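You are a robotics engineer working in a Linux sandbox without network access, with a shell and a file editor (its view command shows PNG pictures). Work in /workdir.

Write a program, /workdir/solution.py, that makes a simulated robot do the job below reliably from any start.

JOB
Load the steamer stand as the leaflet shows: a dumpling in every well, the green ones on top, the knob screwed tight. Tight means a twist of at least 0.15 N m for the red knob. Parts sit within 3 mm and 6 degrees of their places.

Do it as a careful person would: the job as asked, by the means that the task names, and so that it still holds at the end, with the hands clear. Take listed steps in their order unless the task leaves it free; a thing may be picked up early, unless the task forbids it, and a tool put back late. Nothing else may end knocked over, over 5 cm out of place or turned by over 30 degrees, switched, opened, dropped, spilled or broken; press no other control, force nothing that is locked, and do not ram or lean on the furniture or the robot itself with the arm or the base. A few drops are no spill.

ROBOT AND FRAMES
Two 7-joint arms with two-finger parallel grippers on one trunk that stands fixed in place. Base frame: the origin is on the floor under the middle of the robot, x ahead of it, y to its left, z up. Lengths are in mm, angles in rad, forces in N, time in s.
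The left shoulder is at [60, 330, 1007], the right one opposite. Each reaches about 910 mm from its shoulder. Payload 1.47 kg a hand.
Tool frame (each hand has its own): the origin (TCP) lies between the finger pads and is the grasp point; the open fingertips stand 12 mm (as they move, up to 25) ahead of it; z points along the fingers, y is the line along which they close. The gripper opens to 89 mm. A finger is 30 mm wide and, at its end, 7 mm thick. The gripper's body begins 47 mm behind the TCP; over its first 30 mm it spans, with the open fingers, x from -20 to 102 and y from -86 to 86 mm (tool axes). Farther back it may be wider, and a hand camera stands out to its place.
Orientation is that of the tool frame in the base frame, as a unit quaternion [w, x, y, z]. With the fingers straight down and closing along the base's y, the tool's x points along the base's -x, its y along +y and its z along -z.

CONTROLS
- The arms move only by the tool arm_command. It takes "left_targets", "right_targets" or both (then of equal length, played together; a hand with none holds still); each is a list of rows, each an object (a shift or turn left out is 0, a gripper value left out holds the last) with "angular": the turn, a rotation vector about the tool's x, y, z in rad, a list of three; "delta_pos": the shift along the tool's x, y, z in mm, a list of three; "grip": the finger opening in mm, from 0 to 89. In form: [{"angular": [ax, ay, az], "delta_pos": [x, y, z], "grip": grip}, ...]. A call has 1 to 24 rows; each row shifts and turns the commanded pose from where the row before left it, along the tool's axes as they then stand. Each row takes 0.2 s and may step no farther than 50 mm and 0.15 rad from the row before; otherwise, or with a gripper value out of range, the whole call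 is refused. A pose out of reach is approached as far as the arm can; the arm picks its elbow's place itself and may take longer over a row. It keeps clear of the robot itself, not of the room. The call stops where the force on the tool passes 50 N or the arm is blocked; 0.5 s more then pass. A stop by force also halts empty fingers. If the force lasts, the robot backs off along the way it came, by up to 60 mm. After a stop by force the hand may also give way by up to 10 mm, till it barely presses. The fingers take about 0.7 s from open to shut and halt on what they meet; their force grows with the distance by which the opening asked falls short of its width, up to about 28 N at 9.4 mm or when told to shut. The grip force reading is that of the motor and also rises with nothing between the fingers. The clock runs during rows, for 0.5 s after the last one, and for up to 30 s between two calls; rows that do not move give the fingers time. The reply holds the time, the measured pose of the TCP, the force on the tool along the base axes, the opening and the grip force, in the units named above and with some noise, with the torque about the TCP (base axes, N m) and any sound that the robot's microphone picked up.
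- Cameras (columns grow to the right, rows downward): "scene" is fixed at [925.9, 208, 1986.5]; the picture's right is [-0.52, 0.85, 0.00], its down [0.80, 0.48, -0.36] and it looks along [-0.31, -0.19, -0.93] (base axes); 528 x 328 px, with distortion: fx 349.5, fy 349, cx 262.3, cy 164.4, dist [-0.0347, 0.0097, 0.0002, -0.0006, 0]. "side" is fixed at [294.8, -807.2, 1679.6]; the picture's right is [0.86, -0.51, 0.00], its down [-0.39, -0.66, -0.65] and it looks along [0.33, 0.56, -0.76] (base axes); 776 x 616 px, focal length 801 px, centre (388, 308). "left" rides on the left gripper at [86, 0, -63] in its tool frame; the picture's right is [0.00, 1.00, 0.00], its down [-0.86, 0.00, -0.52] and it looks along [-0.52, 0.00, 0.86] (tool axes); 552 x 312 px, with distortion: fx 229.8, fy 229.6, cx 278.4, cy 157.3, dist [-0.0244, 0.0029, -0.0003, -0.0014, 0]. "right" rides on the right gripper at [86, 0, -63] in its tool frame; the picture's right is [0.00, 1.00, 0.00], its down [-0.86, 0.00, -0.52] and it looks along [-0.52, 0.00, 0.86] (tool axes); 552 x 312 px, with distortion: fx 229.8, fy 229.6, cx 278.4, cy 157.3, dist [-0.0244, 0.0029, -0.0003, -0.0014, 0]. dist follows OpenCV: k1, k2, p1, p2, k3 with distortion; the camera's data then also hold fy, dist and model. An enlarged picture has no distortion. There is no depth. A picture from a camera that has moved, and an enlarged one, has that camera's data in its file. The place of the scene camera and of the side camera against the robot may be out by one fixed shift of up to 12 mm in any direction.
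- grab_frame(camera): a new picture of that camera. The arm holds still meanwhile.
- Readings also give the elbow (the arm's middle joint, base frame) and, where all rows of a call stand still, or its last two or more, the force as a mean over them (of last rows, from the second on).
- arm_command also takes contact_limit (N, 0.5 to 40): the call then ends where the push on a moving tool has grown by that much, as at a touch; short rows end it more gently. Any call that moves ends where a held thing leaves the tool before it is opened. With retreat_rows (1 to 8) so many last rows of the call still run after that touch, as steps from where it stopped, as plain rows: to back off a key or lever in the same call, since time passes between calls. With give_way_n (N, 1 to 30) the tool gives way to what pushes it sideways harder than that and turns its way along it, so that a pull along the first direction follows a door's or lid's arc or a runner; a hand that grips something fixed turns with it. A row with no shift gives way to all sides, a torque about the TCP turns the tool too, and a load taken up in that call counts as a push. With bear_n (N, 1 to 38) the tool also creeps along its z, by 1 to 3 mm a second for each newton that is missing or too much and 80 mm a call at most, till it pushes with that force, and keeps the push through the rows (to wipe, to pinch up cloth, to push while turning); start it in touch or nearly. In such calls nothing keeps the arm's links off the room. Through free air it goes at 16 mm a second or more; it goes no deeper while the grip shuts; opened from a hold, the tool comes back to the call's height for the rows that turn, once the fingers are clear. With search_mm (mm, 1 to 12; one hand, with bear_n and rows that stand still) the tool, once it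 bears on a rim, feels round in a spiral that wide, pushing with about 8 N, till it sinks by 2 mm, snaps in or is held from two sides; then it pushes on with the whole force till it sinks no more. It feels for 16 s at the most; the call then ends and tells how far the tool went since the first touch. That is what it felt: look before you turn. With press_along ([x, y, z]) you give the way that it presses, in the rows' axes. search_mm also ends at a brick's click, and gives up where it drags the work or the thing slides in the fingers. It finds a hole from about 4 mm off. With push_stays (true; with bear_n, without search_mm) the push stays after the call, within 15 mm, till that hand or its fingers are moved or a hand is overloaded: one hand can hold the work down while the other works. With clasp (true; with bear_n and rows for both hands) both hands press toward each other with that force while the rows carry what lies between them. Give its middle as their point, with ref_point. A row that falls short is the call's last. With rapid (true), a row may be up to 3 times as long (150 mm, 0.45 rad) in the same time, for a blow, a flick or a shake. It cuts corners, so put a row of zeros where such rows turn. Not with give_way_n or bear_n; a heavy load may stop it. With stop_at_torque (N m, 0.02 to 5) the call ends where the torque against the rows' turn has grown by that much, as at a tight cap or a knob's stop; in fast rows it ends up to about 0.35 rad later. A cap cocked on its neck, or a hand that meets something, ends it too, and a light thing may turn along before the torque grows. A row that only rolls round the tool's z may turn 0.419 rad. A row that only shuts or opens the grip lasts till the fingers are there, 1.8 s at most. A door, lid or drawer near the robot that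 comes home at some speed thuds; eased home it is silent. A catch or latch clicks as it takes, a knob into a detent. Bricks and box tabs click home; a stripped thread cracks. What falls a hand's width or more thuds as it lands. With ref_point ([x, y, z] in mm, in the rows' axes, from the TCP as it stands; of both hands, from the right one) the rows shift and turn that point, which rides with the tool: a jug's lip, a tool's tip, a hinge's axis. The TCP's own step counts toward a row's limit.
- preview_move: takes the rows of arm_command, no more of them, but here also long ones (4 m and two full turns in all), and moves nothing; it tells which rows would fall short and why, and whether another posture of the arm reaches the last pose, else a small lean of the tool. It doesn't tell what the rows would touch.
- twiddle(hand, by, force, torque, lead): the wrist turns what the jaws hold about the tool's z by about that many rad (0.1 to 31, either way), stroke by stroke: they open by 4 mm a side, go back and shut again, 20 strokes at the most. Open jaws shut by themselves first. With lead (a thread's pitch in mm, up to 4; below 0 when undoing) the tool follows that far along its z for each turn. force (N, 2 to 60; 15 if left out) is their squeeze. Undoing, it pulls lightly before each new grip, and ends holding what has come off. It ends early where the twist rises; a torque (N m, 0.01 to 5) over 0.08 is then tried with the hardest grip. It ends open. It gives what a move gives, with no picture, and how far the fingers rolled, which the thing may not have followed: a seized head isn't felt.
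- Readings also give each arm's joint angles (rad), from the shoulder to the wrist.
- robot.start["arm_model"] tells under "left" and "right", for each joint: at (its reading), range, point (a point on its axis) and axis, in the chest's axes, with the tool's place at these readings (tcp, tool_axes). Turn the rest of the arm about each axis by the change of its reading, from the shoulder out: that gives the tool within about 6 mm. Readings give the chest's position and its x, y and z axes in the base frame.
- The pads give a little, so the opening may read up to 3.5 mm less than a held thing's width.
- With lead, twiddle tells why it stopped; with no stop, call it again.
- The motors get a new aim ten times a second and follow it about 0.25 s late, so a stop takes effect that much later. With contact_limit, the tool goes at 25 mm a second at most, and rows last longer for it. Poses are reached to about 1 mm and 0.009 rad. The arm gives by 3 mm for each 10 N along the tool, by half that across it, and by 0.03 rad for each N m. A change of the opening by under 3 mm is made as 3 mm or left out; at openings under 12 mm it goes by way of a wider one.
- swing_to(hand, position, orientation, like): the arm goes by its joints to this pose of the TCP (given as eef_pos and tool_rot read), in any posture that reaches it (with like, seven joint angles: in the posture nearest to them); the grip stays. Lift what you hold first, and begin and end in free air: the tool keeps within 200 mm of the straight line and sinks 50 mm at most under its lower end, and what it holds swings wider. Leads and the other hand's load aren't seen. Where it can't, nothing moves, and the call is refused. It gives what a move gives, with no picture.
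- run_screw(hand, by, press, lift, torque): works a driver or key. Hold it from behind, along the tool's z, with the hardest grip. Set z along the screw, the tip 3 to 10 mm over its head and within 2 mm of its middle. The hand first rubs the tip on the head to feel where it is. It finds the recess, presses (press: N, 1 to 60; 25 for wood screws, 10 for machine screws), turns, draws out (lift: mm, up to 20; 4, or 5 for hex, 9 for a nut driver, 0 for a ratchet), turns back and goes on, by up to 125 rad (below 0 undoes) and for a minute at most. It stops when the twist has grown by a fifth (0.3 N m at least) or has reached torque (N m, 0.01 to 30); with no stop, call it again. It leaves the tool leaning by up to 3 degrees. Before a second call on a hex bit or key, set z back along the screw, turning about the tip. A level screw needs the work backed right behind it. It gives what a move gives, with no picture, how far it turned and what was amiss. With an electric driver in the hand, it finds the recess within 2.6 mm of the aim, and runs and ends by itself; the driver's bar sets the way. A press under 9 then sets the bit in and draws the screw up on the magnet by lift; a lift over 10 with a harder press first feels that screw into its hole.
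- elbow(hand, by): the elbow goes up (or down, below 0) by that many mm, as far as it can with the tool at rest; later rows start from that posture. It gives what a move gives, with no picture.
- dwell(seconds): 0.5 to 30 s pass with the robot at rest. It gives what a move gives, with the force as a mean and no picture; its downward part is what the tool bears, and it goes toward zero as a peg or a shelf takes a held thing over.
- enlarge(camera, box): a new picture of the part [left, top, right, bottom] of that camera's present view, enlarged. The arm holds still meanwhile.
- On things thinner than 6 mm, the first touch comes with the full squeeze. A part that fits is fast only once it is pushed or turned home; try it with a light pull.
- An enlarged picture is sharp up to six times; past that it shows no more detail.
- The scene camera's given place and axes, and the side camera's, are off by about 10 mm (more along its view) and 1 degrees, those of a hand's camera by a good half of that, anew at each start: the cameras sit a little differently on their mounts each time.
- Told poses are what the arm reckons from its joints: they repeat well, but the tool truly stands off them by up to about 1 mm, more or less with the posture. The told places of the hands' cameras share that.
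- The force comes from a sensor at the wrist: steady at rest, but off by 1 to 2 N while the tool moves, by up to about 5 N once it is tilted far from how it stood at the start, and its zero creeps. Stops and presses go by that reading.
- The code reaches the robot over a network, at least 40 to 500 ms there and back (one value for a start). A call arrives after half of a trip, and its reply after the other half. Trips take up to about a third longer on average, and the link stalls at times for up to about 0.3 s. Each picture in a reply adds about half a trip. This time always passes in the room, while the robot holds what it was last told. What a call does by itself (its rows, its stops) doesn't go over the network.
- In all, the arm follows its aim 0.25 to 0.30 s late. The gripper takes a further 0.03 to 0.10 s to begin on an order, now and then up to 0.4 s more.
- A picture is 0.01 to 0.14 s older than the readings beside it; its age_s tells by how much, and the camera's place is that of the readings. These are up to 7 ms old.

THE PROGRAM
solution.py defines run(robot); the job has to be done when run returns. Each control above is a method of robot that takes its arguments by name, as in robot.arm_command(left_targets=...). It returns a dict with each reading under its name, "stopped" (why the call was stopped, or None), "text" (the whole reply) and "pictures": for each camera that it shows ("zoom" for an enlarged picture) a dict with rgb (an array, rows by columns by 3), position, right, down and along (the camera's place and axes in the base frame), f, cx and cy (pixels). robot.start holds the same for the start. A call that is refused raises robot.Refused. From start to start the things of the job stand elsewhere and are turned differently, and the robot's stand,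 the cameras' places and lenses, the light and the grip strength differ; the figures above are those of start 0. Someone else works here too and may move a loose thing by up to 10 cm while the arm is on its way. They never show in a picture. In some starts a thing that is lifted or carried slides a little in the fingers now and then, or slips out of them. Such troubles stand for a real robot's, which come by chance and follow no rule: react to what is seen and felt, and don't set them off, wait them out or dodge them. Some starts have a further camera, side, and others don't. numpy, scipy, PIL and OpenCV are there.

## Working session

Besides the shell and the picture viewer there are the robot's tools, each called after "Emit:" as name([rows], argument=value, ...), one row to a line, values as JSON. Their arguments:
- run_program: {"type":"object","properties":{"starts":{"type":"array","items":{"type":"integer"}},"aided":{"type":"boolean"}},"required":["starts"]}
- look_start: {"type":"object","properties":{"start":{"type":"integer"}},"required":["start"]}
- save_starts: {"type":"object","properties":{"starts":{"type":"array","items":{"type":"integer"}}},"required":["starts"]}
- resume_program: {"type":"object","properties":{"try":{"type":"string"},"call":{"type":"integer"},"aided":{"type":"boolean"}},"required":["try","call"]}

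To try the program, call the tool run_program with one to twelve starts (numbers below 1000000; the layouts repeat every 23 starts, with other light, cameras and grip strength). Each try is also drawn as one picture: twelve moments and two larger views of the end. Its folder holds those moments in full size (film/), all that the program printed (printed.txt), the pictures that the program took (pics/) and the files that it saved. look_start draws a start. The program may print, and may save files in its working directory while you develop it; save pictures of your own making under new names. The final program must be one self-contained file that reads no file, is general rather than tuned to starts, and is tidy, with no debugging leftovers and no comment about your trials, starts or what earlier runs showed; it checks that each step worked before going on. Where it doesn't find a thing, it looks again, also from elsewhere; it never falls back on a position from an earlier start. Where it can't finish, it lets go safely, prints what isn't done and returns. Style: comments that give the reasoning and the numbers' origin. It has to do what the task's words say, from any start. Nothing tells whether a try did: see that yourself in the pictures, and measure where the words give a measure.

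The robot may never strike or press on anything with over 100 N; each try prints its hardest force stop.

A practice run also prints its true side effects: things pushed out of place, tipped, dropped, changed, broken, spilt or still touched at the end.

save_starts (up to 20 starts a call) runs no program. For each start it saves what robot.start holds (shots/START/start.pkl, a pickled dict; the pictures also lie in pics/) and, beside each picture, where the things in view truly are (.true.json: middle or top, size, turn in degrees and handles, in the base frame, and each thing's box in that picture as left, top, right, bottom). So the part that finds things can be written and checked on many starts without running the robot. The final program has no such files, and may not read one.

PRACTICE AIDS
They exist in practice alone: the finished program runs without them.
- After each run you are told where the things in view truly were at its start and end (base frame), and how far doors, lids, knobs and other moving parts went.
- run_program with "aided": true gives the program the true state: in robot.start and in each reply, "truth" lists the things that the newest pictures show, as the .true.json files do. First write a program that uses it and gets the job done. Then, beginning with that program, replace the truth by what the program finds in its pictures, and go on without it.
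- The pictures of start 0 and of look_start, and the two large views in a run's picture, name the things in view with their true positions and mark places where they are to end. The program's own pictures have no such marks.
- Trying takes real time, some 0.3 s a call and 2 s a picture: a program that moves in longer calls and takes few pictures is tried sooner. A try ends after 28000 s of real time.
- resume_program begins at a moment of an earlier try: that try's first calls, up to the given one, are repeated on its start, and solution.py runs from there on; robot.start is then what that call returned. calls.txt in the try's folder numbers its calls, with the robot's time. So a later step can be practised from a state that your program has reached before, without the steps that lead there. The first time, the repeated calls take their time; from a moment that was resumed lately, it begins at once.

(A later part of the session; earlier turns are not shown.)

View /workdir/tmp/m1.png

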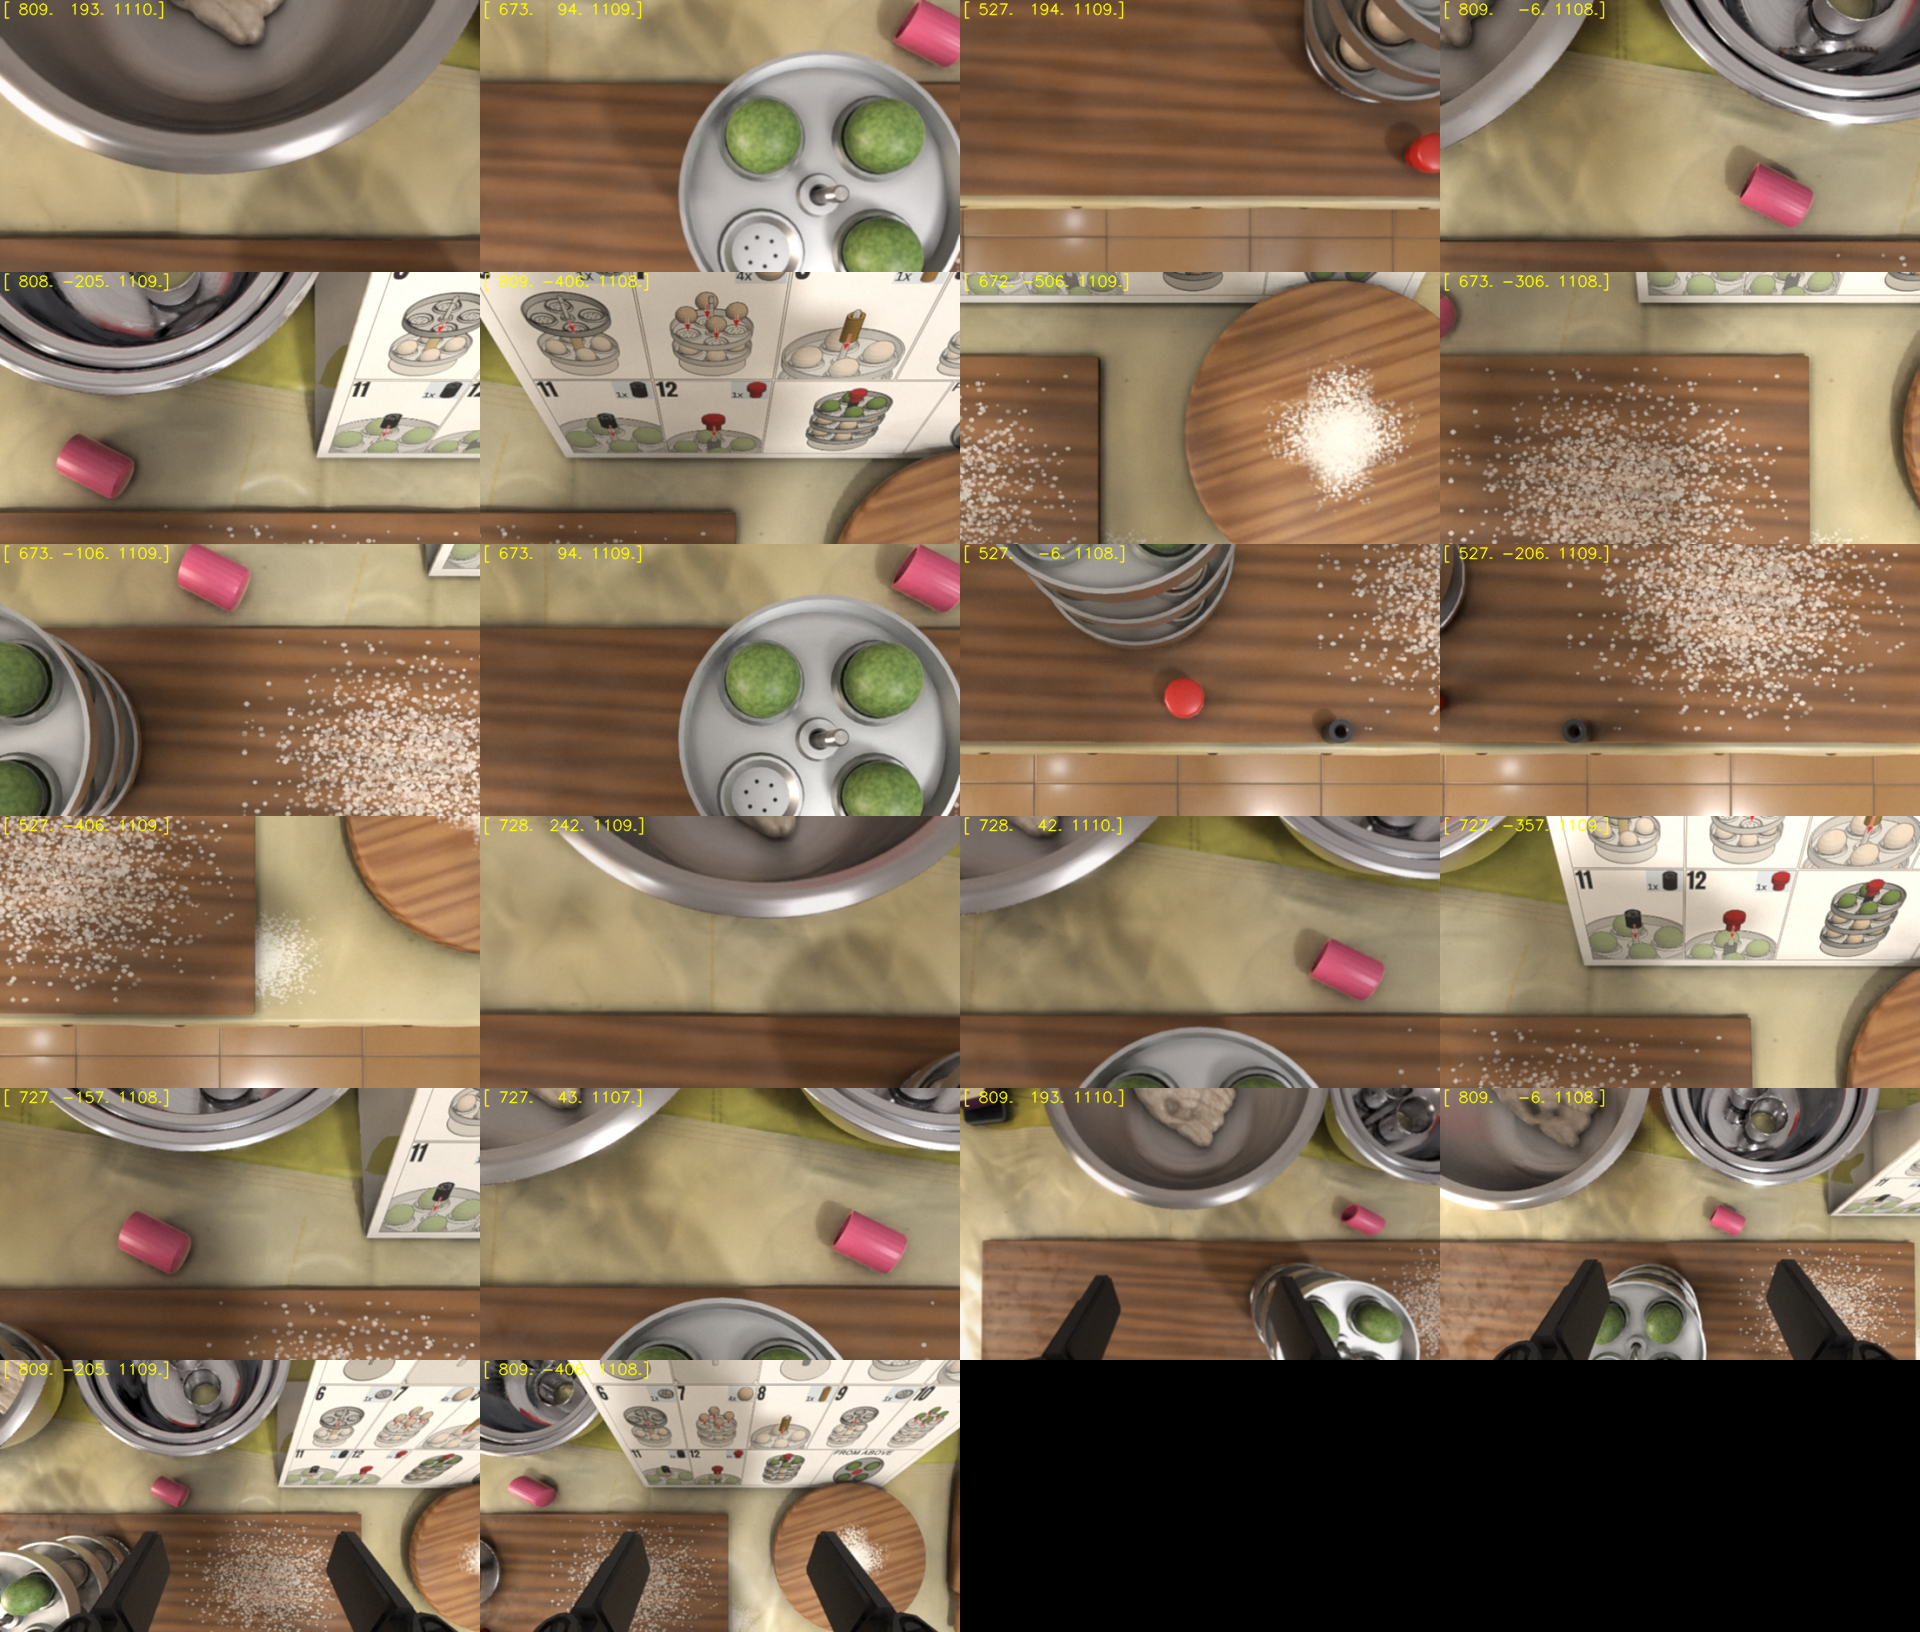

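```bash
cd /workdir && cat dev/s1.py; python3 dev/s1.py 2>&1 | cut -c1-220
```

```text
from lib import *
import re
for r in sorted(glob.glob('runs/03[34]_*')):
    lines=open(r+'/dbg.txt').read().split('\n'); ST=states(r)
    # one state per attempt; attempts end with '!!! ' or begin with a plan line
    plan=None
    for i,l in enumerate(lines):
        if re.match(r'\d+ \w',l): plan=l
        if 'slipped out' in l:
            at=[x for x in lines[i-3:i] if 'left the tool' in x][-1]; at=np.array(re.findall(r'\[\] \[(.*?)\]',at)[0].split(),float)
            step=int(plan.split()[0]); kind=re.match(r'\d+ (.*?) (left|right)',plan)[1]; src=np.array(re.findall(r'\[(.*?)\]',plan)[0].split(),float)
            for a,b in zip(ST,ST[1:]):
                A=[t for t in a['loose'] if t['kind']==kind]; B=[t for t in b['loose'] if t['kind']==kind]
                if len(a['load'])==step-1==len(b['load']) and any(np.linalg.norm(t['centre']-src)<8 for t in A) and b['clock']-a['clock']>70:
                    new=[t for t in B if t['match']>.55 and all(np.linalg.norm(t['centre']-u['centre'])>8 or np.linalg.norm(u['centre']-src)<8 for u in A)]
                    near=sorted((round(float(S.apart(t['centre'],at))),t['kind'][:5]) for t in a['loose']+[a['stand']] if np.linalg.norm(t['centre']-src)>8 and (t['match']>.6 or t['kind']=='stand'))[:2]
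                    print(r[5:],step,kind[:6],'from',src,'stop',at,'near',near,'->',[(t['centre'].round().tolist(),round(S.tilt_of(t['frame'][:,2]))) for t in new]); break
033_start10 12 wheat  from [ 634. -369.  784.] stop [ 634.1 -369.6  873.4] near [(79, 'short'), (82, 'green')] -> [([640.0, -368.0, 784.0], 0)]
033_start19 13 long s from [524. -71. 788.] stop [520.9 -75.6 887.4] near [(127, 'stand'), (171, 'knob')] -> [([525.0, -70.0, 788.0], 0)]
033_start19 14 plate from [693. 508. 778.] stop [619.4 515.8 868.2] near [(420, 'knob'), (523, 'stand')] -> [([685.0, 509.0, 777.0], 0)]
033_start2 4 wheat  from [ 560. -197.  783.] stop [ 557.6 -194.8  858. ] near [(73, 'wheat'), (96, 'green')] -> [([560.0, -196.0, 784.0], 0)]
033_start2 9 wheat  from [ 481. -344.  784.] stop [ 548.1 -141.8 1007.9] near [(56, 'wheat'), (90, 'green')] -> [([599.0, -246.0, 783.0], 0), ([540.0, -309.0, 788.0], 82)]
033_start21 6 wheat  from [ 576. -210.  784.] stop [626.9  23.4 961.3] near [(54, 'stand'), (60, 'knob')] -> [([627.0, -254.0, 783.0], 113), ([962.0, 356.0, 779.0], 74)]
033_start21 10 wheat  from [ 793. -164.  779.] stop [624.5 -81.1 869.5] near [(39, 'long '), (102, 'knob')] -> [([612.0, -61.0, 790.0], 71), ([965.0, 352.0, 779.0], 70)]
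033_start7 16 green  from [ 636. -145.  784.] stop [ 652.9   63.4 1001.5] near [(34, 'stand'), (149, 'knob')] -> [([748.0, 26.0, 779.0], 80)]
034_start10 15 green  from [ 723. -410.  784.] stop [699.7  15.2 974.7] near [(34, 'stand'), (242, 'green')] -> [([706.0, 36.0, 914.0], 159)]
034_start10 15 green  from [703.  35. 917.] stop [689.4  31.6 976.1] near [(15, 'stand'), (252, 'green')] -> [([706.0, 35.0, 917.0], 23), ([708.0, 11.0, 913.0], 0)]
034_start11 1 short  from [524. -82. 780.] stop [516.1 -73.4 856.3] near [(49, 'wheat'), (64, 'short')] -> [([524.0, -82.0, 780.0], 0)]
034_start2 3 wheat  from [ 557. -137.  784.] stop [600.9   2.2 995.1] near [(26, 'stand'), (136, 'long ')] -> [([560.0, -342.0, 784.0], 174), ([615.0, 17.0, 823.0], 163), ([540.0, -309.0, 788.0], 80)]
034_start21 14 plate from [644. 582. 778.] stop [587.  499.2 865. ] near [(468, 'stand'), (494, 'knob')] -> [([647.0, 546.0, 778.0], 0)]
034_start21 18 green  from [ 742. -394.  784.] stop [ 701.9 -239.6  873.2] near [(68, 'wheat'), (198, 'short')] -> [([848.0, -240.0, 779.0], 28)]
034_start21 18 green  from [ 845. -240.  774.] stop [ 804.9 -208.   843.2] near [(275, 'short'), (279, 'stand')] -> []
034_start6 9 wheat  from [ 658. -227.  784.] stop [ 655.7 -221.3  872.3] near [(69, 'wheat'), (93, 'wheat')] -> [([660.0, -228.0, 783.0], 153), ([578.0, -251.0, 789.0], 82)]
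034_start6 15 green  from [ 503. -285.  784.] stop [ 569.2 -143.7  891.5] near [(107, 'wheat'), (140, 'knob')] -> [([585.0, -169.0, 790.0], 33)]
034_start9 3 wheat  from [ 560. -197.  784.] stop [601.2  -2.5 997.7] near [(25, 'stand'), (127, 'knob')] -> [([539.0, -241.0, 785.0], 121), ([635.0, -210.0, 784.0], 0)]
```

```bash
cd /workdir && grep -v settle runs/034_start10/dbg.txt | grep -n -E "enter|rod |rim |!!!|^[0-9]+ (steamer|plate)|plate" | cut -c1-200 | head -70
```

```text
3:survey [676.91  40.13 775.  ] 26 [('wheat', [0.99, 0.96, 0.94, 0.93, 0.92, 0.92, 0.86, 0.86]), ('green', [0.98, 0.95, 0.89, 0.85]), ('short', [0.86, 0.8]), ('long ', [0.9, 0.87]), ('knob', [0.84]), 
7:  rim [0.89 0.19 0.03] 1.0 <[ -0.2    0.32 -77.97] 0 -90.0>
8:  rod [ 0.31 -0.76 -0.01] 0.96 [678.11  39.56 931.99]
10:  enter [0. 0.] True [  0.3    0.97 -11.36] [-0.3  0.  -0.4]
13:2 plate left [700. 204. 778.] tilt 1 pitch 0 [  0.  -72.   24.6] ('final', np.float64(811.5), 0) mark -0.1 clock 183.4 plan 0.0
16:  rim [0.11 0.75 0.06] 0.99 <[  0.23   0.31 -77.94] 0 -90.0>
17:  rod [0.31 0.04 0.01] 0.85 [678.54  40.34 932.01]
20:  enter [0. 0.] True [ -0.17   0.59 -10.61] [-0.5  0.1 -1.5]
56:  rim [-0.02  0.46  0.03] 0.98 <[-0.33 -0.04  0.53] 0 -90.0>
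57:  rod [ 0.38 -0.8  -0.02] 0.9 [678.05  40.15 931.98]
59:  enter [0. 0.] True [  0.43  -0.49 -10.72] [-0.8  2.2  0.5]
62:8 plate left [616. 352. 778.] tilt 0 pitch 0 [ 0.  72.  24.6] ('final', np.float64(857.0), 0) mark -0.2 clock 431.0 plan 0.0
65:  rim [0.21 1.35 0.08] 0.79 <[-0.6   0.67  0.58] 0 -90.0>
66:  rod [-1.53  4.01 -0.01] 0.24 [675.87  45.68 931.99]
69:  enter [0. 0.] True [  0.84  -0.27 -11.13] [-1.   0.6 -0.9]
106:  rim [-0.64 -0.62  0.19] 1.0 <[-1.01  0.41  0.19] 0 -90.0>
107:  rod [-0.13 -0.15  0.  ] 0.96 [677.86  40.26 932.  ]
109:  enter [0. 0.] True [  0.45  -0.84 -10.51] [-0.4  0.5  0.1]
112:14 plate left [743. 565. 778.] tilt 0 pitch 0 [ 0.  72.  24.6] ('final', np.float64(902.5), 0) mark -0.3 clock 479.1 plan 0.0
115:  rim [-0.23  1.71  0.06] 0.68 <[-0.14  1.32  0.06] 0 -90.0>
116:  rod [-2.37  4.01 -0.01] 0.27 [676.5   45.33 931.99]
120:  enter [0. 0.] False [ 0.17 -0.53 -4.3 ] [-2.2  0.8  0.2]
123:  enter [1.8 0. ] False [ 1.37 -0.73 -2.8 ] [-1.5  0.5 -0.1]
126:  enter [0.  1.8] False [-0.03  1.97 -5.8 ] [-1.5  0.   1.2]
129:  enter [-1.8  0. ] False [-1.83 -0.43 -7.5 ] [ 0.8  0.5 -1.5]
132:  enter [-0.  -1.8] False [ 0.07 -2.13 -2.6 ] [-1.1  0.7 -0.5]
135:  enter [2.77 1.6 ] False [ 2.97  1.87 -3.2 ] [-1.1  0.7  0.5]
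138:  enter [0.  3.2] False [-0.13  2.77 -3.5 ] [-1.5  1.1  0.2]
142:  enter [-2.77  1.6 ] False [-2.63  1.37 -9.  ] [ 0.5 -1.3  3.3]
145:  enter [-2.77 -1.6 ] False [-2.43 -1.33 -5.6 ] [ 0.   1.3 -0.1]
148:  enter [-0.  -3.2] False [-0.73 -2.53 -4.8 ] [-1.5  2.1  0.6]
151:  enter [ 2.77 -1.6 ] False [ 2.97 -1.83 -4.3 ] [-1.1  0.9  0.6]
152:!!! Step 14: the plate does not go over the rod.
153:  rim [-1.45  0.91  0.06] 0.68 <[-0.36  1.58  0.06] 0 -90.0>
154:  rod [ 3.58 -2.75  0.01] 0.22 [682.21  38.83 932.01]
157:  enter [0. 0.] True [ -0.02   0.09 -10.92] [-1.1  0.7 -0.9]
165:!!! Step 15: a part slipped out of the fingers.
166:survey [678.31  41.36 775.  ] 26 [('wheat', []), ('green', [0.97, 0.88, 0.89, 0.98]), ('short', [0.8, 0.38]), ('long ', []), ('knob', [0.84]), ('plate', [])]
180:!!! Step 15: the green dumpling may not sit in the middle of its well.
212:!!! Step 15: the green dumpling may not sit in the middle of its well.
244:!!! Step 15: something is in the way of the green dumpling.
251:!!! Step 15: the green dumpling may not sit in the middle of its well.
257:!!! Step 15: a green dumpling is not where it was.
258:survey [679.08  36.12 775.  ] 26 [('wheat', []), ('green', [0.88, 0.88, 0.64, 0.28]), ('short', [0.8]), ('long ', []), ('knob', [0.84]), ('plate', [])]
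289:!!! Step 15: a part slipped out of the fingers.
```

```bash
cd /workdir && grep -H -B2 -A1 "out of reach'" runs/03[34]*/dbg.txt | cut -c1-330 | head -20;  grep -h "!! .*out of reach" runs/03[34]*/dbg.txt | cut -c1-330; echo; grep -h '!!!' runs/03[34]*/dbg.txt | sed 's/Step [0-9]*//' | cut -c1-120 | sort | uniq -c | sort -rn
```

```text
   !! left None ['left hand out of reach, approached as far as the arm can: row 1 (row 1: joint 4 at its end (1 is at the shoulder); short by 11.0 mm and 0.017 rad)'] [ 641.2   24.7 1021.4] [ 0.3  0.  -2.3]
!!! Step 14: a pose was out of reach.
   !! left None ['left hand out of reach, approached as far as the arm can: row 1 (row 1: joint 4 at its end (1 is at the shoulder); short by 16.0 mm and 0.035 rad)'] [ 639.7   25.  1026.7] [ 0.2 -0.4 -2. ]
!!! Step 14: a pose was out of reach.

     38 !!! : a wheat dumpling is not where it was.
     18 !!! : a part slipped out of the fingers.
     13 !!! : no knob can be reached.
     12 !!! : no green dumpling can be reached.
      5 !!! : no green dumpling is to be seen.
      4 !!! : the green dumpling may not sit in the middle of its well.
      3 !!! : the stand is not to be seen.
      3 !!! : the knob is not on the rod.
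      2 !!! : a pose was out of reach.
      2 !!! : a green dumpling is not where it was.
      1 !!! : the wheat dumpling may not sit in the middle of its well.
      1 !!! : the stand is not where it was.
      1 !!! : the plate does not go over the rod.
      1 !!! : the fingers missed the green dumpling.
      1 !!! : the fingers met something on the way to the wheat dumpling.
      1 !!! : the fingers met something on the way to the plate.
      1 !!! : stopped in row 2 (right hand): the force on the tool passed its limit at 53 N (the readings are from after the sto
      1 !!! : something is in the way of the green dumpling.
      1 !!! : no wheat dumpling is to be seen.
      1 !!! : no knob is to be seen.
      1 !!! : a plate is not where it was.
```

```bash
cd /workdir && grep -v settle runs/034_start10/dbg.txt | sed -n 160,262p | cut -c1-210
```

```text
15 green dumpling right [ 723. -410.  784.] tilt 0 pitch -28 [-5.   0.  24.4] ('final', np.float64(916.5), 0) mark -3.3 clock 653.8 plan 1.9
  hover [ 0.53 -0.18  0.  ] 0.74 
  grip 35.6 3.1 err [0.2  0.85 0.61]
   !! right stopped in row 16 (right hand): the held thing left the tool; the commanded pose is now the measured one [] [699.7  15.2 974.7] [-0.9  1.3  2.1]
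  held [ 0.47 -0.07 20.51] moved [ 2.24 -0.07  1.02] turn [1.61 0.37 0.87] 0.36 34.0 <[ 0.19  2.82 89.73] 0 66.0>
!!! Step 15: a part slipped out of the fingers.
survey [678.31  41.36 775.  ] 26 [('wheat', []), ('green', [0.97, 0.88, 0.89, 0.98]), ('short', [0.8, 0.38]), ('long ', []), ('knob', [0.84]), ('plate', [])]
     lead 0.0 29 101 0.8
     lead 0.16 23 111 0.78
  inspect green dumpling [705.93  35.38 916.71] tilt 23 111 match 0.78 0.96 
     lead 0.0 0 0 0.79
     lead 0.25 0 0 0.85
  inspect green dumpling [ 633.82 -214.39  783.5 ] tilt 0 0 match 0.85 0.96 
15 green dumpling right [ 634. -214.  784.] tilt 0 pitch -10 [ 5.   0.  24.4] ('final', np.float64(919.5), 10) mark -4.8 clock 951.4 plan 18.6
  hover [-0.55  0.04  0.  ] 0.86 
  grip 34.7 2.6 err [-0.4   0.5   0.04]
  held [ 6.32 -0.07 19.17] moved [ 0.9  -0.07 -0.76] turn [1.18 0.07 0.21] 0.91 34.7 <[ -3.05   2.98 123.82] 0 66.0>
  well [708.09  10.63 898.41] [ 0.04 -0.48] 18
  lowered [ 0.19 -0.03 -0.51] [-0.5 -0.5  0.5]
  placed [ 0.73 -5.26  0.  ] 0.56 <[-0.17 -4.63 45.91] 0 66.0>
!!! Step 15: the green dumpling may not sit in the middle of its well.
     lead 0.0 157 108 0.9
     lead 0.0 157 108 0.9
     lead 0.09 156 120 0.85
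  inspect green dumpling [706.37  10.77 912.54] tilt 156 120 match 0.85 0.81 <[-2.63  0.77 45.54] 0 66.0>
     lead 0.0 0 0 0.84
     lead 0.24 0 0 0.83
  inspect green dumpling [ 555.53 -312.27  783.5 ] tilt 0 0 match 0.83 0.97 <[-0.47 -0.27  0.5 ] 0 77.0>
15 green dumpling right [ 556. -312.  784.] tilt 0 pitch 0 [ 0.   0.  24.4] ('aside', array([570., -70., 784.]), 0) mark -0.7 clock 1028.8 plan 16.7
  hover [-0.15 -0.14  0.  ] 0.9 <[-0.62 -0.41  0.5 ] 0 77.0>
  grip 34.7 2.2 err [ 0.02 -0.29  0.8 ]
  held [ 0.63 -0.06 18.78] moved [ 0.43 -0.06  0.08] turn [0.69 1.86 0.  ] 0.84 34.7 <[ 0.35 -0.44 -0.18] 0 107.0>
  lowered [ 0.08 -0.31  0.62] [-0.1  0.3 -0.2]
     lead 0.0 0 0 0.84
     lead 0.31 0 0 0.87
  inspect green dumpling [570.04 -70.98 783.5 ] tilt 0 0 match 0.87 0.97 <[0.04 0.02 0.5 ] 0 107.0>
15 green dumpling right [570. -71. 784.] tilt 0 pitch 0 [ 0.   0.  24.4] ('aside', array([570., -70., 784.]), 0) mark -0.7 clock 1079.5 plan 17.1
  hover [-0.86  0.32  0.  ] 0.89 <[-0.82  0.34  0.5 ] 0 107.0>
  grip 35.6 2.0 err [0.12 0.26 0.1 ]
  held [-0.07 -0.1  17.62] moved [ 0.09 -0.1  -0.38] turn [0.4  0.57 0.  ] 0.82 35.2 <[-0.83  0.26  0.58] 0 107.0>
  lowered [ 0.23 -0.5   0.28] [-0.3  0.  -0.4]
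     lead 0.0 0 0 0.82
     lead 0.31 0 0 0.87
  inspect green dumpling [571.09 -70.37 783.5 ] tilt 0 0 match 0.87 0.97 <[ 0.09 -0.37  0.5 ] 0 107.0>
15 green dumpling left [571. -70. 784.] tilt 0 pitch -10 [-5.   0.  24.4] ('final', np.float64(915.5), 10) mark -5.7 clock 899.9 plan 23.6
  hover [0.41 0.61 0.  ] 0.83 <[0.5  0.24 0.5 ] 0 107.0>
  grip 35.2 1.9 err [ 0.12 -0.28  0.  ]
  held [-3.01 -0.08 16.83] moved [ 1.1  -0.08 -1.13] turn [ 0.65 -0.83  0.11] 0.92 35.2 <[-0.2   0.04  0.87] 10 92.0>
  well [708.62   9.35 898.01] [ 0.57 -1.76] 0.5862800428123875
   !! left stopped in row 4 (left hand): the held thing left the tool; the commanded pose is now the measured one [] [706.4  11.6 941.9] [-0.5  1.   1.9]
  lowered [0.55 0.09 0.86] [0.1 0.4 2.6]
  placed [  4.81 -12.37   0.  ] 0.33 <[  5.43 -13.02  44.51] 0 66.0>
!!! Step 15: the green dumpling may not sit in the middle of its well.
     lead 0.0 0 0 0.0
     lead 0.0 60 66 0.77
     lead 0.0 60 66 0.77
     lead 0.03 162 91 0.72
  inspect green dumpling [712.41   1.32 902.03] tilt 162 91 match 0.72 0.91 <[ 4.41 -8.68 34.03] 0 66.0>
     lead 0.0 0 0 0.93
     lead 0.3 0 0 0.91
  inspect green dumpling [ 567.52 -417.85  783.5 ] tilt 0 0 match 0.91 0.94 
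15 green dumpling right [ 568. -418.  784.] tilt 0 pitch 0 [ 0.   0.  24.4] ('aside', array([570., -70., 784.]), 0) mark -0.7 clock 1231.3 plan 12.8
  hover [-0.32  0.92  0.  ] 0.78 
  grip 35.2 2.3 err [-0.71 -0.47 -0.1 ]
  held [ 0.71  0.01 16.58] moved [ 0.75  0.01 -1.22] turn [0.48 1.64 0.  ] 0.96 35.2 
  lowered [0.02 0.74 1.02] [0.2 0.4 0. ]
     lead 0.0 0 0 0.93
     lead 0.33 0 0 0.9
  inspect green dumpling [570.53 -69.61 783.5 ] tilt 0 0 match 0.9 0.96 
15 green dumpling right [571. -70. 784.] tilt 0 pitch 0 [ 0.   0.  24.4] ('aside', array([570., -70., 784.]), 0) mark -0.7 clock 1278.4 plan 16.6
  hover [-0.98  0.44  0.  ] 0.75 
  grip 34.7 2.3 err [-0.15  0.08  0.3 ]
  held [ 1.2   0.04 17.04] moved [ 1.02  0.04 -1.16] turn [ 0.12  1.86 -0.  ] 0.93 34.7 
  lowered [0.32 0.37 1.36] [-0.2  0.3 -0.5]
     lead 0.0 0 0 0.96
     lead 0.33 0 0 0.9
  inspect green dumpling [570.18 -69.53 783.5 ] tilt 0 0 match 0.9 0.98 
15 green dumpling left [570. -70. 784.] tilt 0 pitch -10 [ 0.   0.  24.4] ('final', np.float64(915.5), 10) mark -5.7 clock 1182.6 plan 23.5
  hover [0.05 0.53 0.  ] 0.83 
  grip 35.6 1.7 err [0.87 0.3  0.37]
  held [ 1.91 -0.01 16.99] moved [ 1.26 -0.01 -1.3 ] turn [-0.41  0.11 -0.07] 0.95 35.2 <[  0.11   0.96 119.64] 0 66.0>
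  well [708.48   8.51 897.99] [ 0.43 -2.6 ] 0.5563306432690074
   !! left stopped in row 4 (left hand): the force on the tool changed by as much as was asked; the commanded pose now li [] [708.   16.2 949.9] [0.7 1.7 4.9]
   !! left stopped in row 4 (left hand): the force on the tool changed by as much as was asked; the commanded pose now li [] [708.1  15.8 952.1] [-0.6  1.3  2.9]
!!! Step 15: something is in the way of the green dumpling.
  held [ 4.05 -0.03 18.45] moved [ 2.14 -0.02  1.46] turn [0.17 1.21 0.02] 0.83 34.5 <[  0.19  -1.18 116.15] 0 64.0>
  well [708.89   8.69 897.98] [ 0.84 -2.42] 0.615203162257043
   !! left stopped in row 8 (left hand): the force on the tool changed by as much as was asked; the commanded pose now li [] [706.3  18.8 936.2] [-1.   1.2  0.6]
   !! left stopped in row 4 (left hand): the force on the tool changed by as much as was asked; the commanded pose now li [] [704.8  17.9 935. ] [-1.3  0.9  1.2]
  lowered [-0.73  0.05  3.33] [-1.3  0.9  1.2]
  placed [-1.1   4.09  0.  ] 0.11 <[ 1.79  4.78 44.48] 0 63.0>
!!! Step 15: the green dumpling may not sit in the middle of its well.
     lead 0.0 0 0 0.0
     lead 0.0 0 0 0.0
     lead 0.0 0 0 0.0
     lead 0.0 0 0 0.0
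  inspect green dumpling [708.89   8.69 912.5 ] tilt 0 0 match 0.0 0.82 <[ 2.89  0.69 44.5 ] 0 63.0>
!!! Step 15: a green dumpling is not where it was.
survey [679.08  36.12 775.  ] 26 [('wheat', []), ('green', [0.88, 0.88, 0.64, 0.28]), ('short', [0.8]), ('long ', []), ('knob', [0.84]), ('plate', [])]
     lead 0.0 70 138 0.79
     lead 0.03 75 99 0.77
     lead 0.04 52 175 0.78
     lead 0.07 52 175 0.79
```

```bash
cd /workdir && grep -h '^  well' runs/03[34]*/dbg.txt | awk '{print int($NF)}' | sort -n | uniq -c | tr '\n' ';'; echo; grep -h '^  rod' runs/034*/dbg.txt | sed 's/.*\] \([0-9.]*\) \[.*/\1/' | sort -n | head -14 | tr '\n' ' '; echo; grep -B12 -m1 "out of reach" runs/034_start4/dbg.txt | cut -c1-200; sed -n 1,192p src/c_camera.py
```

```text
     25 0;      8 4;      2 5;     52 6;      4 9;     19 10;      2 11;     51 12;      2 15;      9 16;      4 17;     23 18;      6 22;      2 23;      6 24;
0.22 0.24 0.24 0.26 0.27 0.35 0.61 0.61 0.62 0.75 0.75 0.76 0.79 0.8 
  held [-1.6  -0.07 29.09] moved [-0.36 -0.07  0.56] turn [-0.08  0.11 -0.03] 0.97 18.9 <[-0.11 -0.6  -0.89] 0 -144.0>
   settle [-1.12 -0.18  1.03] [-0.22  0.22 -0.17] 
  enter [0. 0.] True [  0.18   0.12 -12.47] [ 0.1 -0.5 -1.2]
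  down [-0.52  0.62  0.53] [ 1.4 -2.7 -0.8]
  seated [-0.26  0.49  0.88] 0.85 tilt 0.0 yaw 40.7 <[-0.13 -0.51 -0.12] 0 -143.0>
14 plate left [673. 585. 777.] tilt 7 pitch 0 [ 0.  72.  24.6] ('final', np.float64(902.5), 0) mark -0.2 clock 980.2 plan 0.0
  hover [-0.48  1.27 -0.68] 24 <[-0.41 -0.36 -0.37] 7 150.0>
   settle [-5.79  0.74  3.32] [-0.19  0.24 -0.18] 
  grip 6.4 27.8 err [-0.19  0.24  0.32]
  rim [-0.27  2.57  0.1 ] 0.8 <[0.07 1.59 0.1 ] 0 -94.0>
  rod [-0.08 -0.38 -0.  ] 0.62 [677.99  41.2  932.  ]
  held [ 0.01 69.01 28.77] moved [ 0.53 -3.21  7.13] turn [6.19 0.72 0.04] 24 6.0 <[-0.87  0.58  0.23] 7 176.0>
   !! left None ['left hand out of reach, approached as far as the arm can: row 1 (row 1: joint 4 at its end (1 is at the shoulder); short by 11.0 mm and 0.017 rad)'] [ 641.2   24.7 1021.4] [ 0.3  0. 
# ----------------------------------------------------------------------------------------------
# Hand cameras
# ----------------------------------------------------------------------------------------------
CAMERA_LEAN = 31.14    # degrees by which a hand camera looks towards its fingers
CAMERA_AXES = turn((0, -1, 0), CAMERA_LEAN) @ turn(UP, 90)      # right, down and along in the tool frame
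PAD_GIVE = 1.5         # the fingers stand about this much farther apart than the gap reads
TONE_WEIGHTS = np.float32([2, 2, 1])       # hue tells more of an edge than brightness does


class View:
    """An enlarged (hence undistorted) picture and the true pose of the camera that took it."""

    def __init__(self, picture, camera, gap):
        self.picture, self.camera = picture, camera
        self.rgb = cv2.GaussianBlur(picture["rgb"].astype(np.float32), (0, 0), 0.7)
        self.f = picture["f"]
        self.centre = np.array([picture["cx"], picture["cy"]]) - 0.5        # in array indices
        self.size = np.array(self.rgb.shape[1::-1])
        told = np.column_stack([picture["right"], picture["down"], picture["along"]])
        tool_R = Rotation.from_matrix(told @ CAMERA_AXES.T).as_matrix()
        tool_p = np.array(picture["position"]) - tool_R @ camera.told_place
        self.C, self.A = tool_p + tool_R @ camera.place, tool_R @ camera.axes
        self.covered = np.zeros(self.rgb.shape[:2], np.float32)
        for box in finger_boxes(gap + PAD_GIVE) + [-2, 2, -0.5, 0.5, 0, 0.5]:
            self.cover(tool_p + corners(box) @ tool_R.T)

    def project(self, points):
        d = (points - self.C) @ self.A
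        return self.centre + self.f * d[..., :2] / np.maximum(d[..., 2:], 1.0)

    def rays(self, uv):
        d = (np.asarray(uv, float) - self.centre) / self.f
        return np.concatenate([d, np.ones_like(d[..., :1])], -1) @ self.A.T

    def at_height(self, uv, z):
        d = self.rays(uv)
        return self.C + d * (z - self.C[2]) / np.minimum(d[..., 2:], -1e-3)

    def scale(self, point):
        """Pixels per mm at this point."""
        return self.f / np.maximum((point - self.C) @ self.A[:, 2], 1.0)

    def holds(self, uv, border=0.0):
        return ((uv >= border) & (uv <= self.size - 1 - border)).all(-1)

    def shows(self, uv, border=3.0):
        """Which of these pixels lie in the picture and are not known to be covered."""
        return self.holds(uv, border) & (sample(self.covered, uv) < 0.5)

    def cover(self, points):
        """Leave out what lies behind a convex body."""
        if len(points):
            cv2.fillConvexPoly(self.covered, cv2.convexHull(np.clip(self.project(points), -3e4, 3e4).astype(np.int32)), 1)

    @cached_property
    def raw_tone(self):
        red, green, blue = np.moveaxis(np.log(self.rgb + 4), -1, 0)
        return np.dstack([red - green, blue - green, green])

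    @cached_property
    def tone(self):
        """Log of red/green, of blue/green and of green, each less the board's: free of cast and exposure."""
        return self.raw_tone - self.camera.tint.astype(np.float32)

    @cached_property
    def contrast(self):
        """Change of tone across two pixels."""
        steps = [cv2.Sobel(self.raw_tone, -1, *d, scale=0.25) * TONE_WEIGHTS for d in ((1, 0), (0, 1))]
        return np.sqrt((np.square(steps)).sum((0, 3)))


def sample(image, uv):
    """Bilinear values of an image at pixel places of any shape."""
    flat = uv.reshape(-1, 2).astype(np.float32)
    padded = np.pad(flat, ((0, 256 - len(flat) % 256), (0, 0))).reshape(-1, 256, 2)       # remap wants a picture
    values = cv2.remap(image, padded, None, cv2.INTER_LINEAR, borderMode=cv2.BORDER_REPLICATE)
    return values.reshape(-1, *image.shape[2:])[:len(flat)].reshape(uv.shape[:-1] + image.shape[2:])


def peak_place(values, places, width):
    """Sub-sample place of the highest peak in each row, from the peak's upper half."""
    top = values.argmax(-1)[..., None]
    weight = np.clip(values - 0.5 * values.max(-1, keepdims=True), 0, None)
    weight = weight * (abs(np.arange(values.shape[-1]) - top) <= width) + 1e-9
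    return (weight * places).sum(-1) / weight.sum(-1)


class Camera:
    """A hand camera.  It sits some 6 mm and 0.6 degrees off its told pose, far too much for threading
    a part onto the rod, so its true pose is worked out from the outlines of the fingers."""

    WIDTH, HEIGHT = 552, 312

    def __init__(self, arm):
        self.arm = arm
        self.lens = arm.robot.start["pictures"][arm.name]
        self.told_place = np.array([86.2, 0.0, -63.3])
        self.place, self.axes = self.told_place, CAMERA_AXES
        self.tint = np.array([0.3, -0.3, 4.4])      # the board's tone, until it has been measured

    def shoot(self, box):
        box = np.clip(np.round(box), 0, [self.WIDTH, self.HEIGHT] * 2).astype(int).tolist()
        reply = self.arm.robot.enlarge(camera=self.arm.name, box=box)
        picture = reply["pictures"]["zoom"]
        if reply.get("truth"): LOG.append(('truth', reply["truth"]))  #DBG
        view = View(picture, self, self.arm.gap)
        view.n = sum(1 for e in LOG if e[0] == 'pic'); LOG.append(('pic', dict(hand=self.arm.name, gap=self.arm.gap, told=self.told_place, place=self.place, axes=self.axes, tint=self.tint, clock=self.arm.clock, joints=self.arm.joints, at=self.arm.at, aim=self.arm.p, by=traceback.extract_stack(limit=4)[0].name + '/' + traceback.extract_stack(limit=3)[0].name + '/' + traceback.extract_stack(limit=2)[0].name)))  #DBG
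        return view

    def sight(self, point, p, R):
        """With the tool in this pose: a point in the camera's axes, and its pixel in the whole view."""
        d = (R.T @ (point - p) - self.place) @ self.axes
        return d, np.array([self.lens["cx"], self.lens["cy"]]) + self.lens["f"] * d[:2] / d[2]

    def shoot_at(self, point, radius):
        """A picture of all within `radius` of a point."""
        d, middle = self.sight(point, self.arm.at, self.arm.at_R)
        half = np.clip(self.lens["f"] * radius * np.linalg.norm(d) / d[2] ** 2, 24, 155)
        middle = np.clip(middle, half, np.array([self.WIDTH, self.HEIGHT]) - half)
        return self.shoot(np.r_[middle - half, middle + half])

    def pose_for(self, point, distance, yaw, slant):
        """Tool pose that looks at a point from this far, `slant` degrees off the vertical."""
        R = attitude(yaw, np.asarray(slant) - CAMERA_LEAN)
        return point - distance * apply(R, self.axes[:, 2]) - apply(R, self.place), R

    @staticmethod
    def finger_edges(shut, side):
        """Points on one finger's outline (tool frame), the edges' directions and their outward sides."""
        edges = [((15, 2.6, 0), (15, 5.2, 0), (0, 0, 1), 5),                           # tip
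                 ((17.4, 5.95, -4), (17.4, 5.95, -12 if shut else -9), (0, 1, 0), 8)]  # blade
        if shut:
            edges += [((9.1, 12.85, -15), (9.1, 12.85, -36), (0, 1, 0), 20)]           # backing
        else:
            edges += [((10, 0, 0), (-10, 0, 0), (0, -1, 0), 12),                       # pad's end
                      ((-14.5, 0, -5), (-14.5, 0, -28), (0, -1, 0), 20)]               # pad's far side
        origin = np.array([0, 0, 23.15] if shut else [0, 44.43, 10.97])
        rows = [(origin + point, np.subtract(b, a), out) for a, b, out, n in edges for point in np.linspace(a, b, n)]
        return np.swapaxes(np.array(rows) * [1, side, 1], 0, 1)

    def calibrate(self):
        """Fit the camera's pose to the open and the shut fingers.  False if they don't stand out here."""
        arm = self.arm
        arm.grip(0)
        shut = self.shoot([200, 170, 356, 270])
        self.told_place = arm.at_R.T @ (shut.picture["position"] - arm.at)
        arm.grip(89)
        views = [(shut, True, -1), (shut, True, 1),
                 (self.shoot([60, 180, 230, 312]), False, -1), (self.shoot([326, 180, 496, 312]), False, 1)]
        return self.fit_fingers(views)

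    def fit_fingers(self, views):
        def pixels(view, points, x):
            d = (points - x[..., None, :3]) @ Rotation.from_rotvec(x.reshape(-1, 6)[0, 3:]).as_matrix() @ CAMERA_AXES
            return view.centre + view.f * d[..., :2] / d[..., 2:]

        def outline(view, edges, x):
            points, along, out = edges
            uv = pixels(view, points, x)
            normal = unit((pixels(view, points + 0.01 * along, x) - uv)[:, ::-1] * [1, -1])
            return uv, normal * np.sign(((pixels(view, points + 0.1 * out, x) - uv) * normal).sum(1))[:, None]

        views = [(view, view.rgb.mean(2), self.finger_edges(shut, side)) for view, shut, side in views]
        # First the shift alone, on a grid: the fingers are darker than whatever lies behind them.
        x = np.r_[self.told_place, 0, 0, 0]
        grid = x + np.pad(np.mgrid[-18:19:1.2, -18:19:1.2, -18:19:1.2].reshape(3, -1).T, ((0, 0), (0, 3)))
        score = 0
        for view, grey, edges in views:
            normal, uv, dim = outline(view, edges, x)[1][::2], pixels(view, edges[0][::2], grid), np.log(grey + 15)
            score = score + np.clip(sample(dim, uv + 6 * normal) - sample(dim, uv - 6 * normal), 0, 0.5).sum(1)
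        x = grid[score.argmax()]
        # Then all six degrees of freedom, on edges sought ever closer to the model's.
        for reach in (12, 12, 8, 5, 4):
            found = []
            for view, grey, edges in views:
                uv, normal = outline(view, edges, x)
                t = np.arange(-reach, reach + 0.1, 0.25)
                profile = sample(grey, uv[:, None] + t[:, None] * normal[:, None])
                rise = profile[:, 4:] - profile[:, :-4]
                offset = peak_place(rise / (profile[:, :-4] + 30) if reach > 5 else rise, t[2:-2], 9)
                good = (rise.max(1) > 4) & view.holds(uv, 8)
                found.append((view, edges[0][good], (uv + offset[:, None] * normal)[good], normal[good]))
            if min(len(points) for _, points, _, _ in found) < 12:
                return False
            fit = least_squares(lambda x: np.concatenate([((pixels(v, P, x) - uv) * n).sum(1) for v, P, uv, n in found]),
                                x, loss="soft_l1", f_scale=0.3, x_scale=[1, 1, 1, 0.01, 0.01, 0.01])
            x = fit.x
        self.place, self.axes = x[:3], Rotation.from_rotvec(x[3:]).as_matrix() @ CAMERA_AXES
        dbg('calib', self.arm.name, x[:3] - self.told_place, np.degrees(x[3:]), (abs(fit.fun) < 0.8).sum(), len(fit.fun), self.told_place)  #DBG
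        return (abs(fit.fun) < 0.8).sum() >= 100        # of 156 points
```

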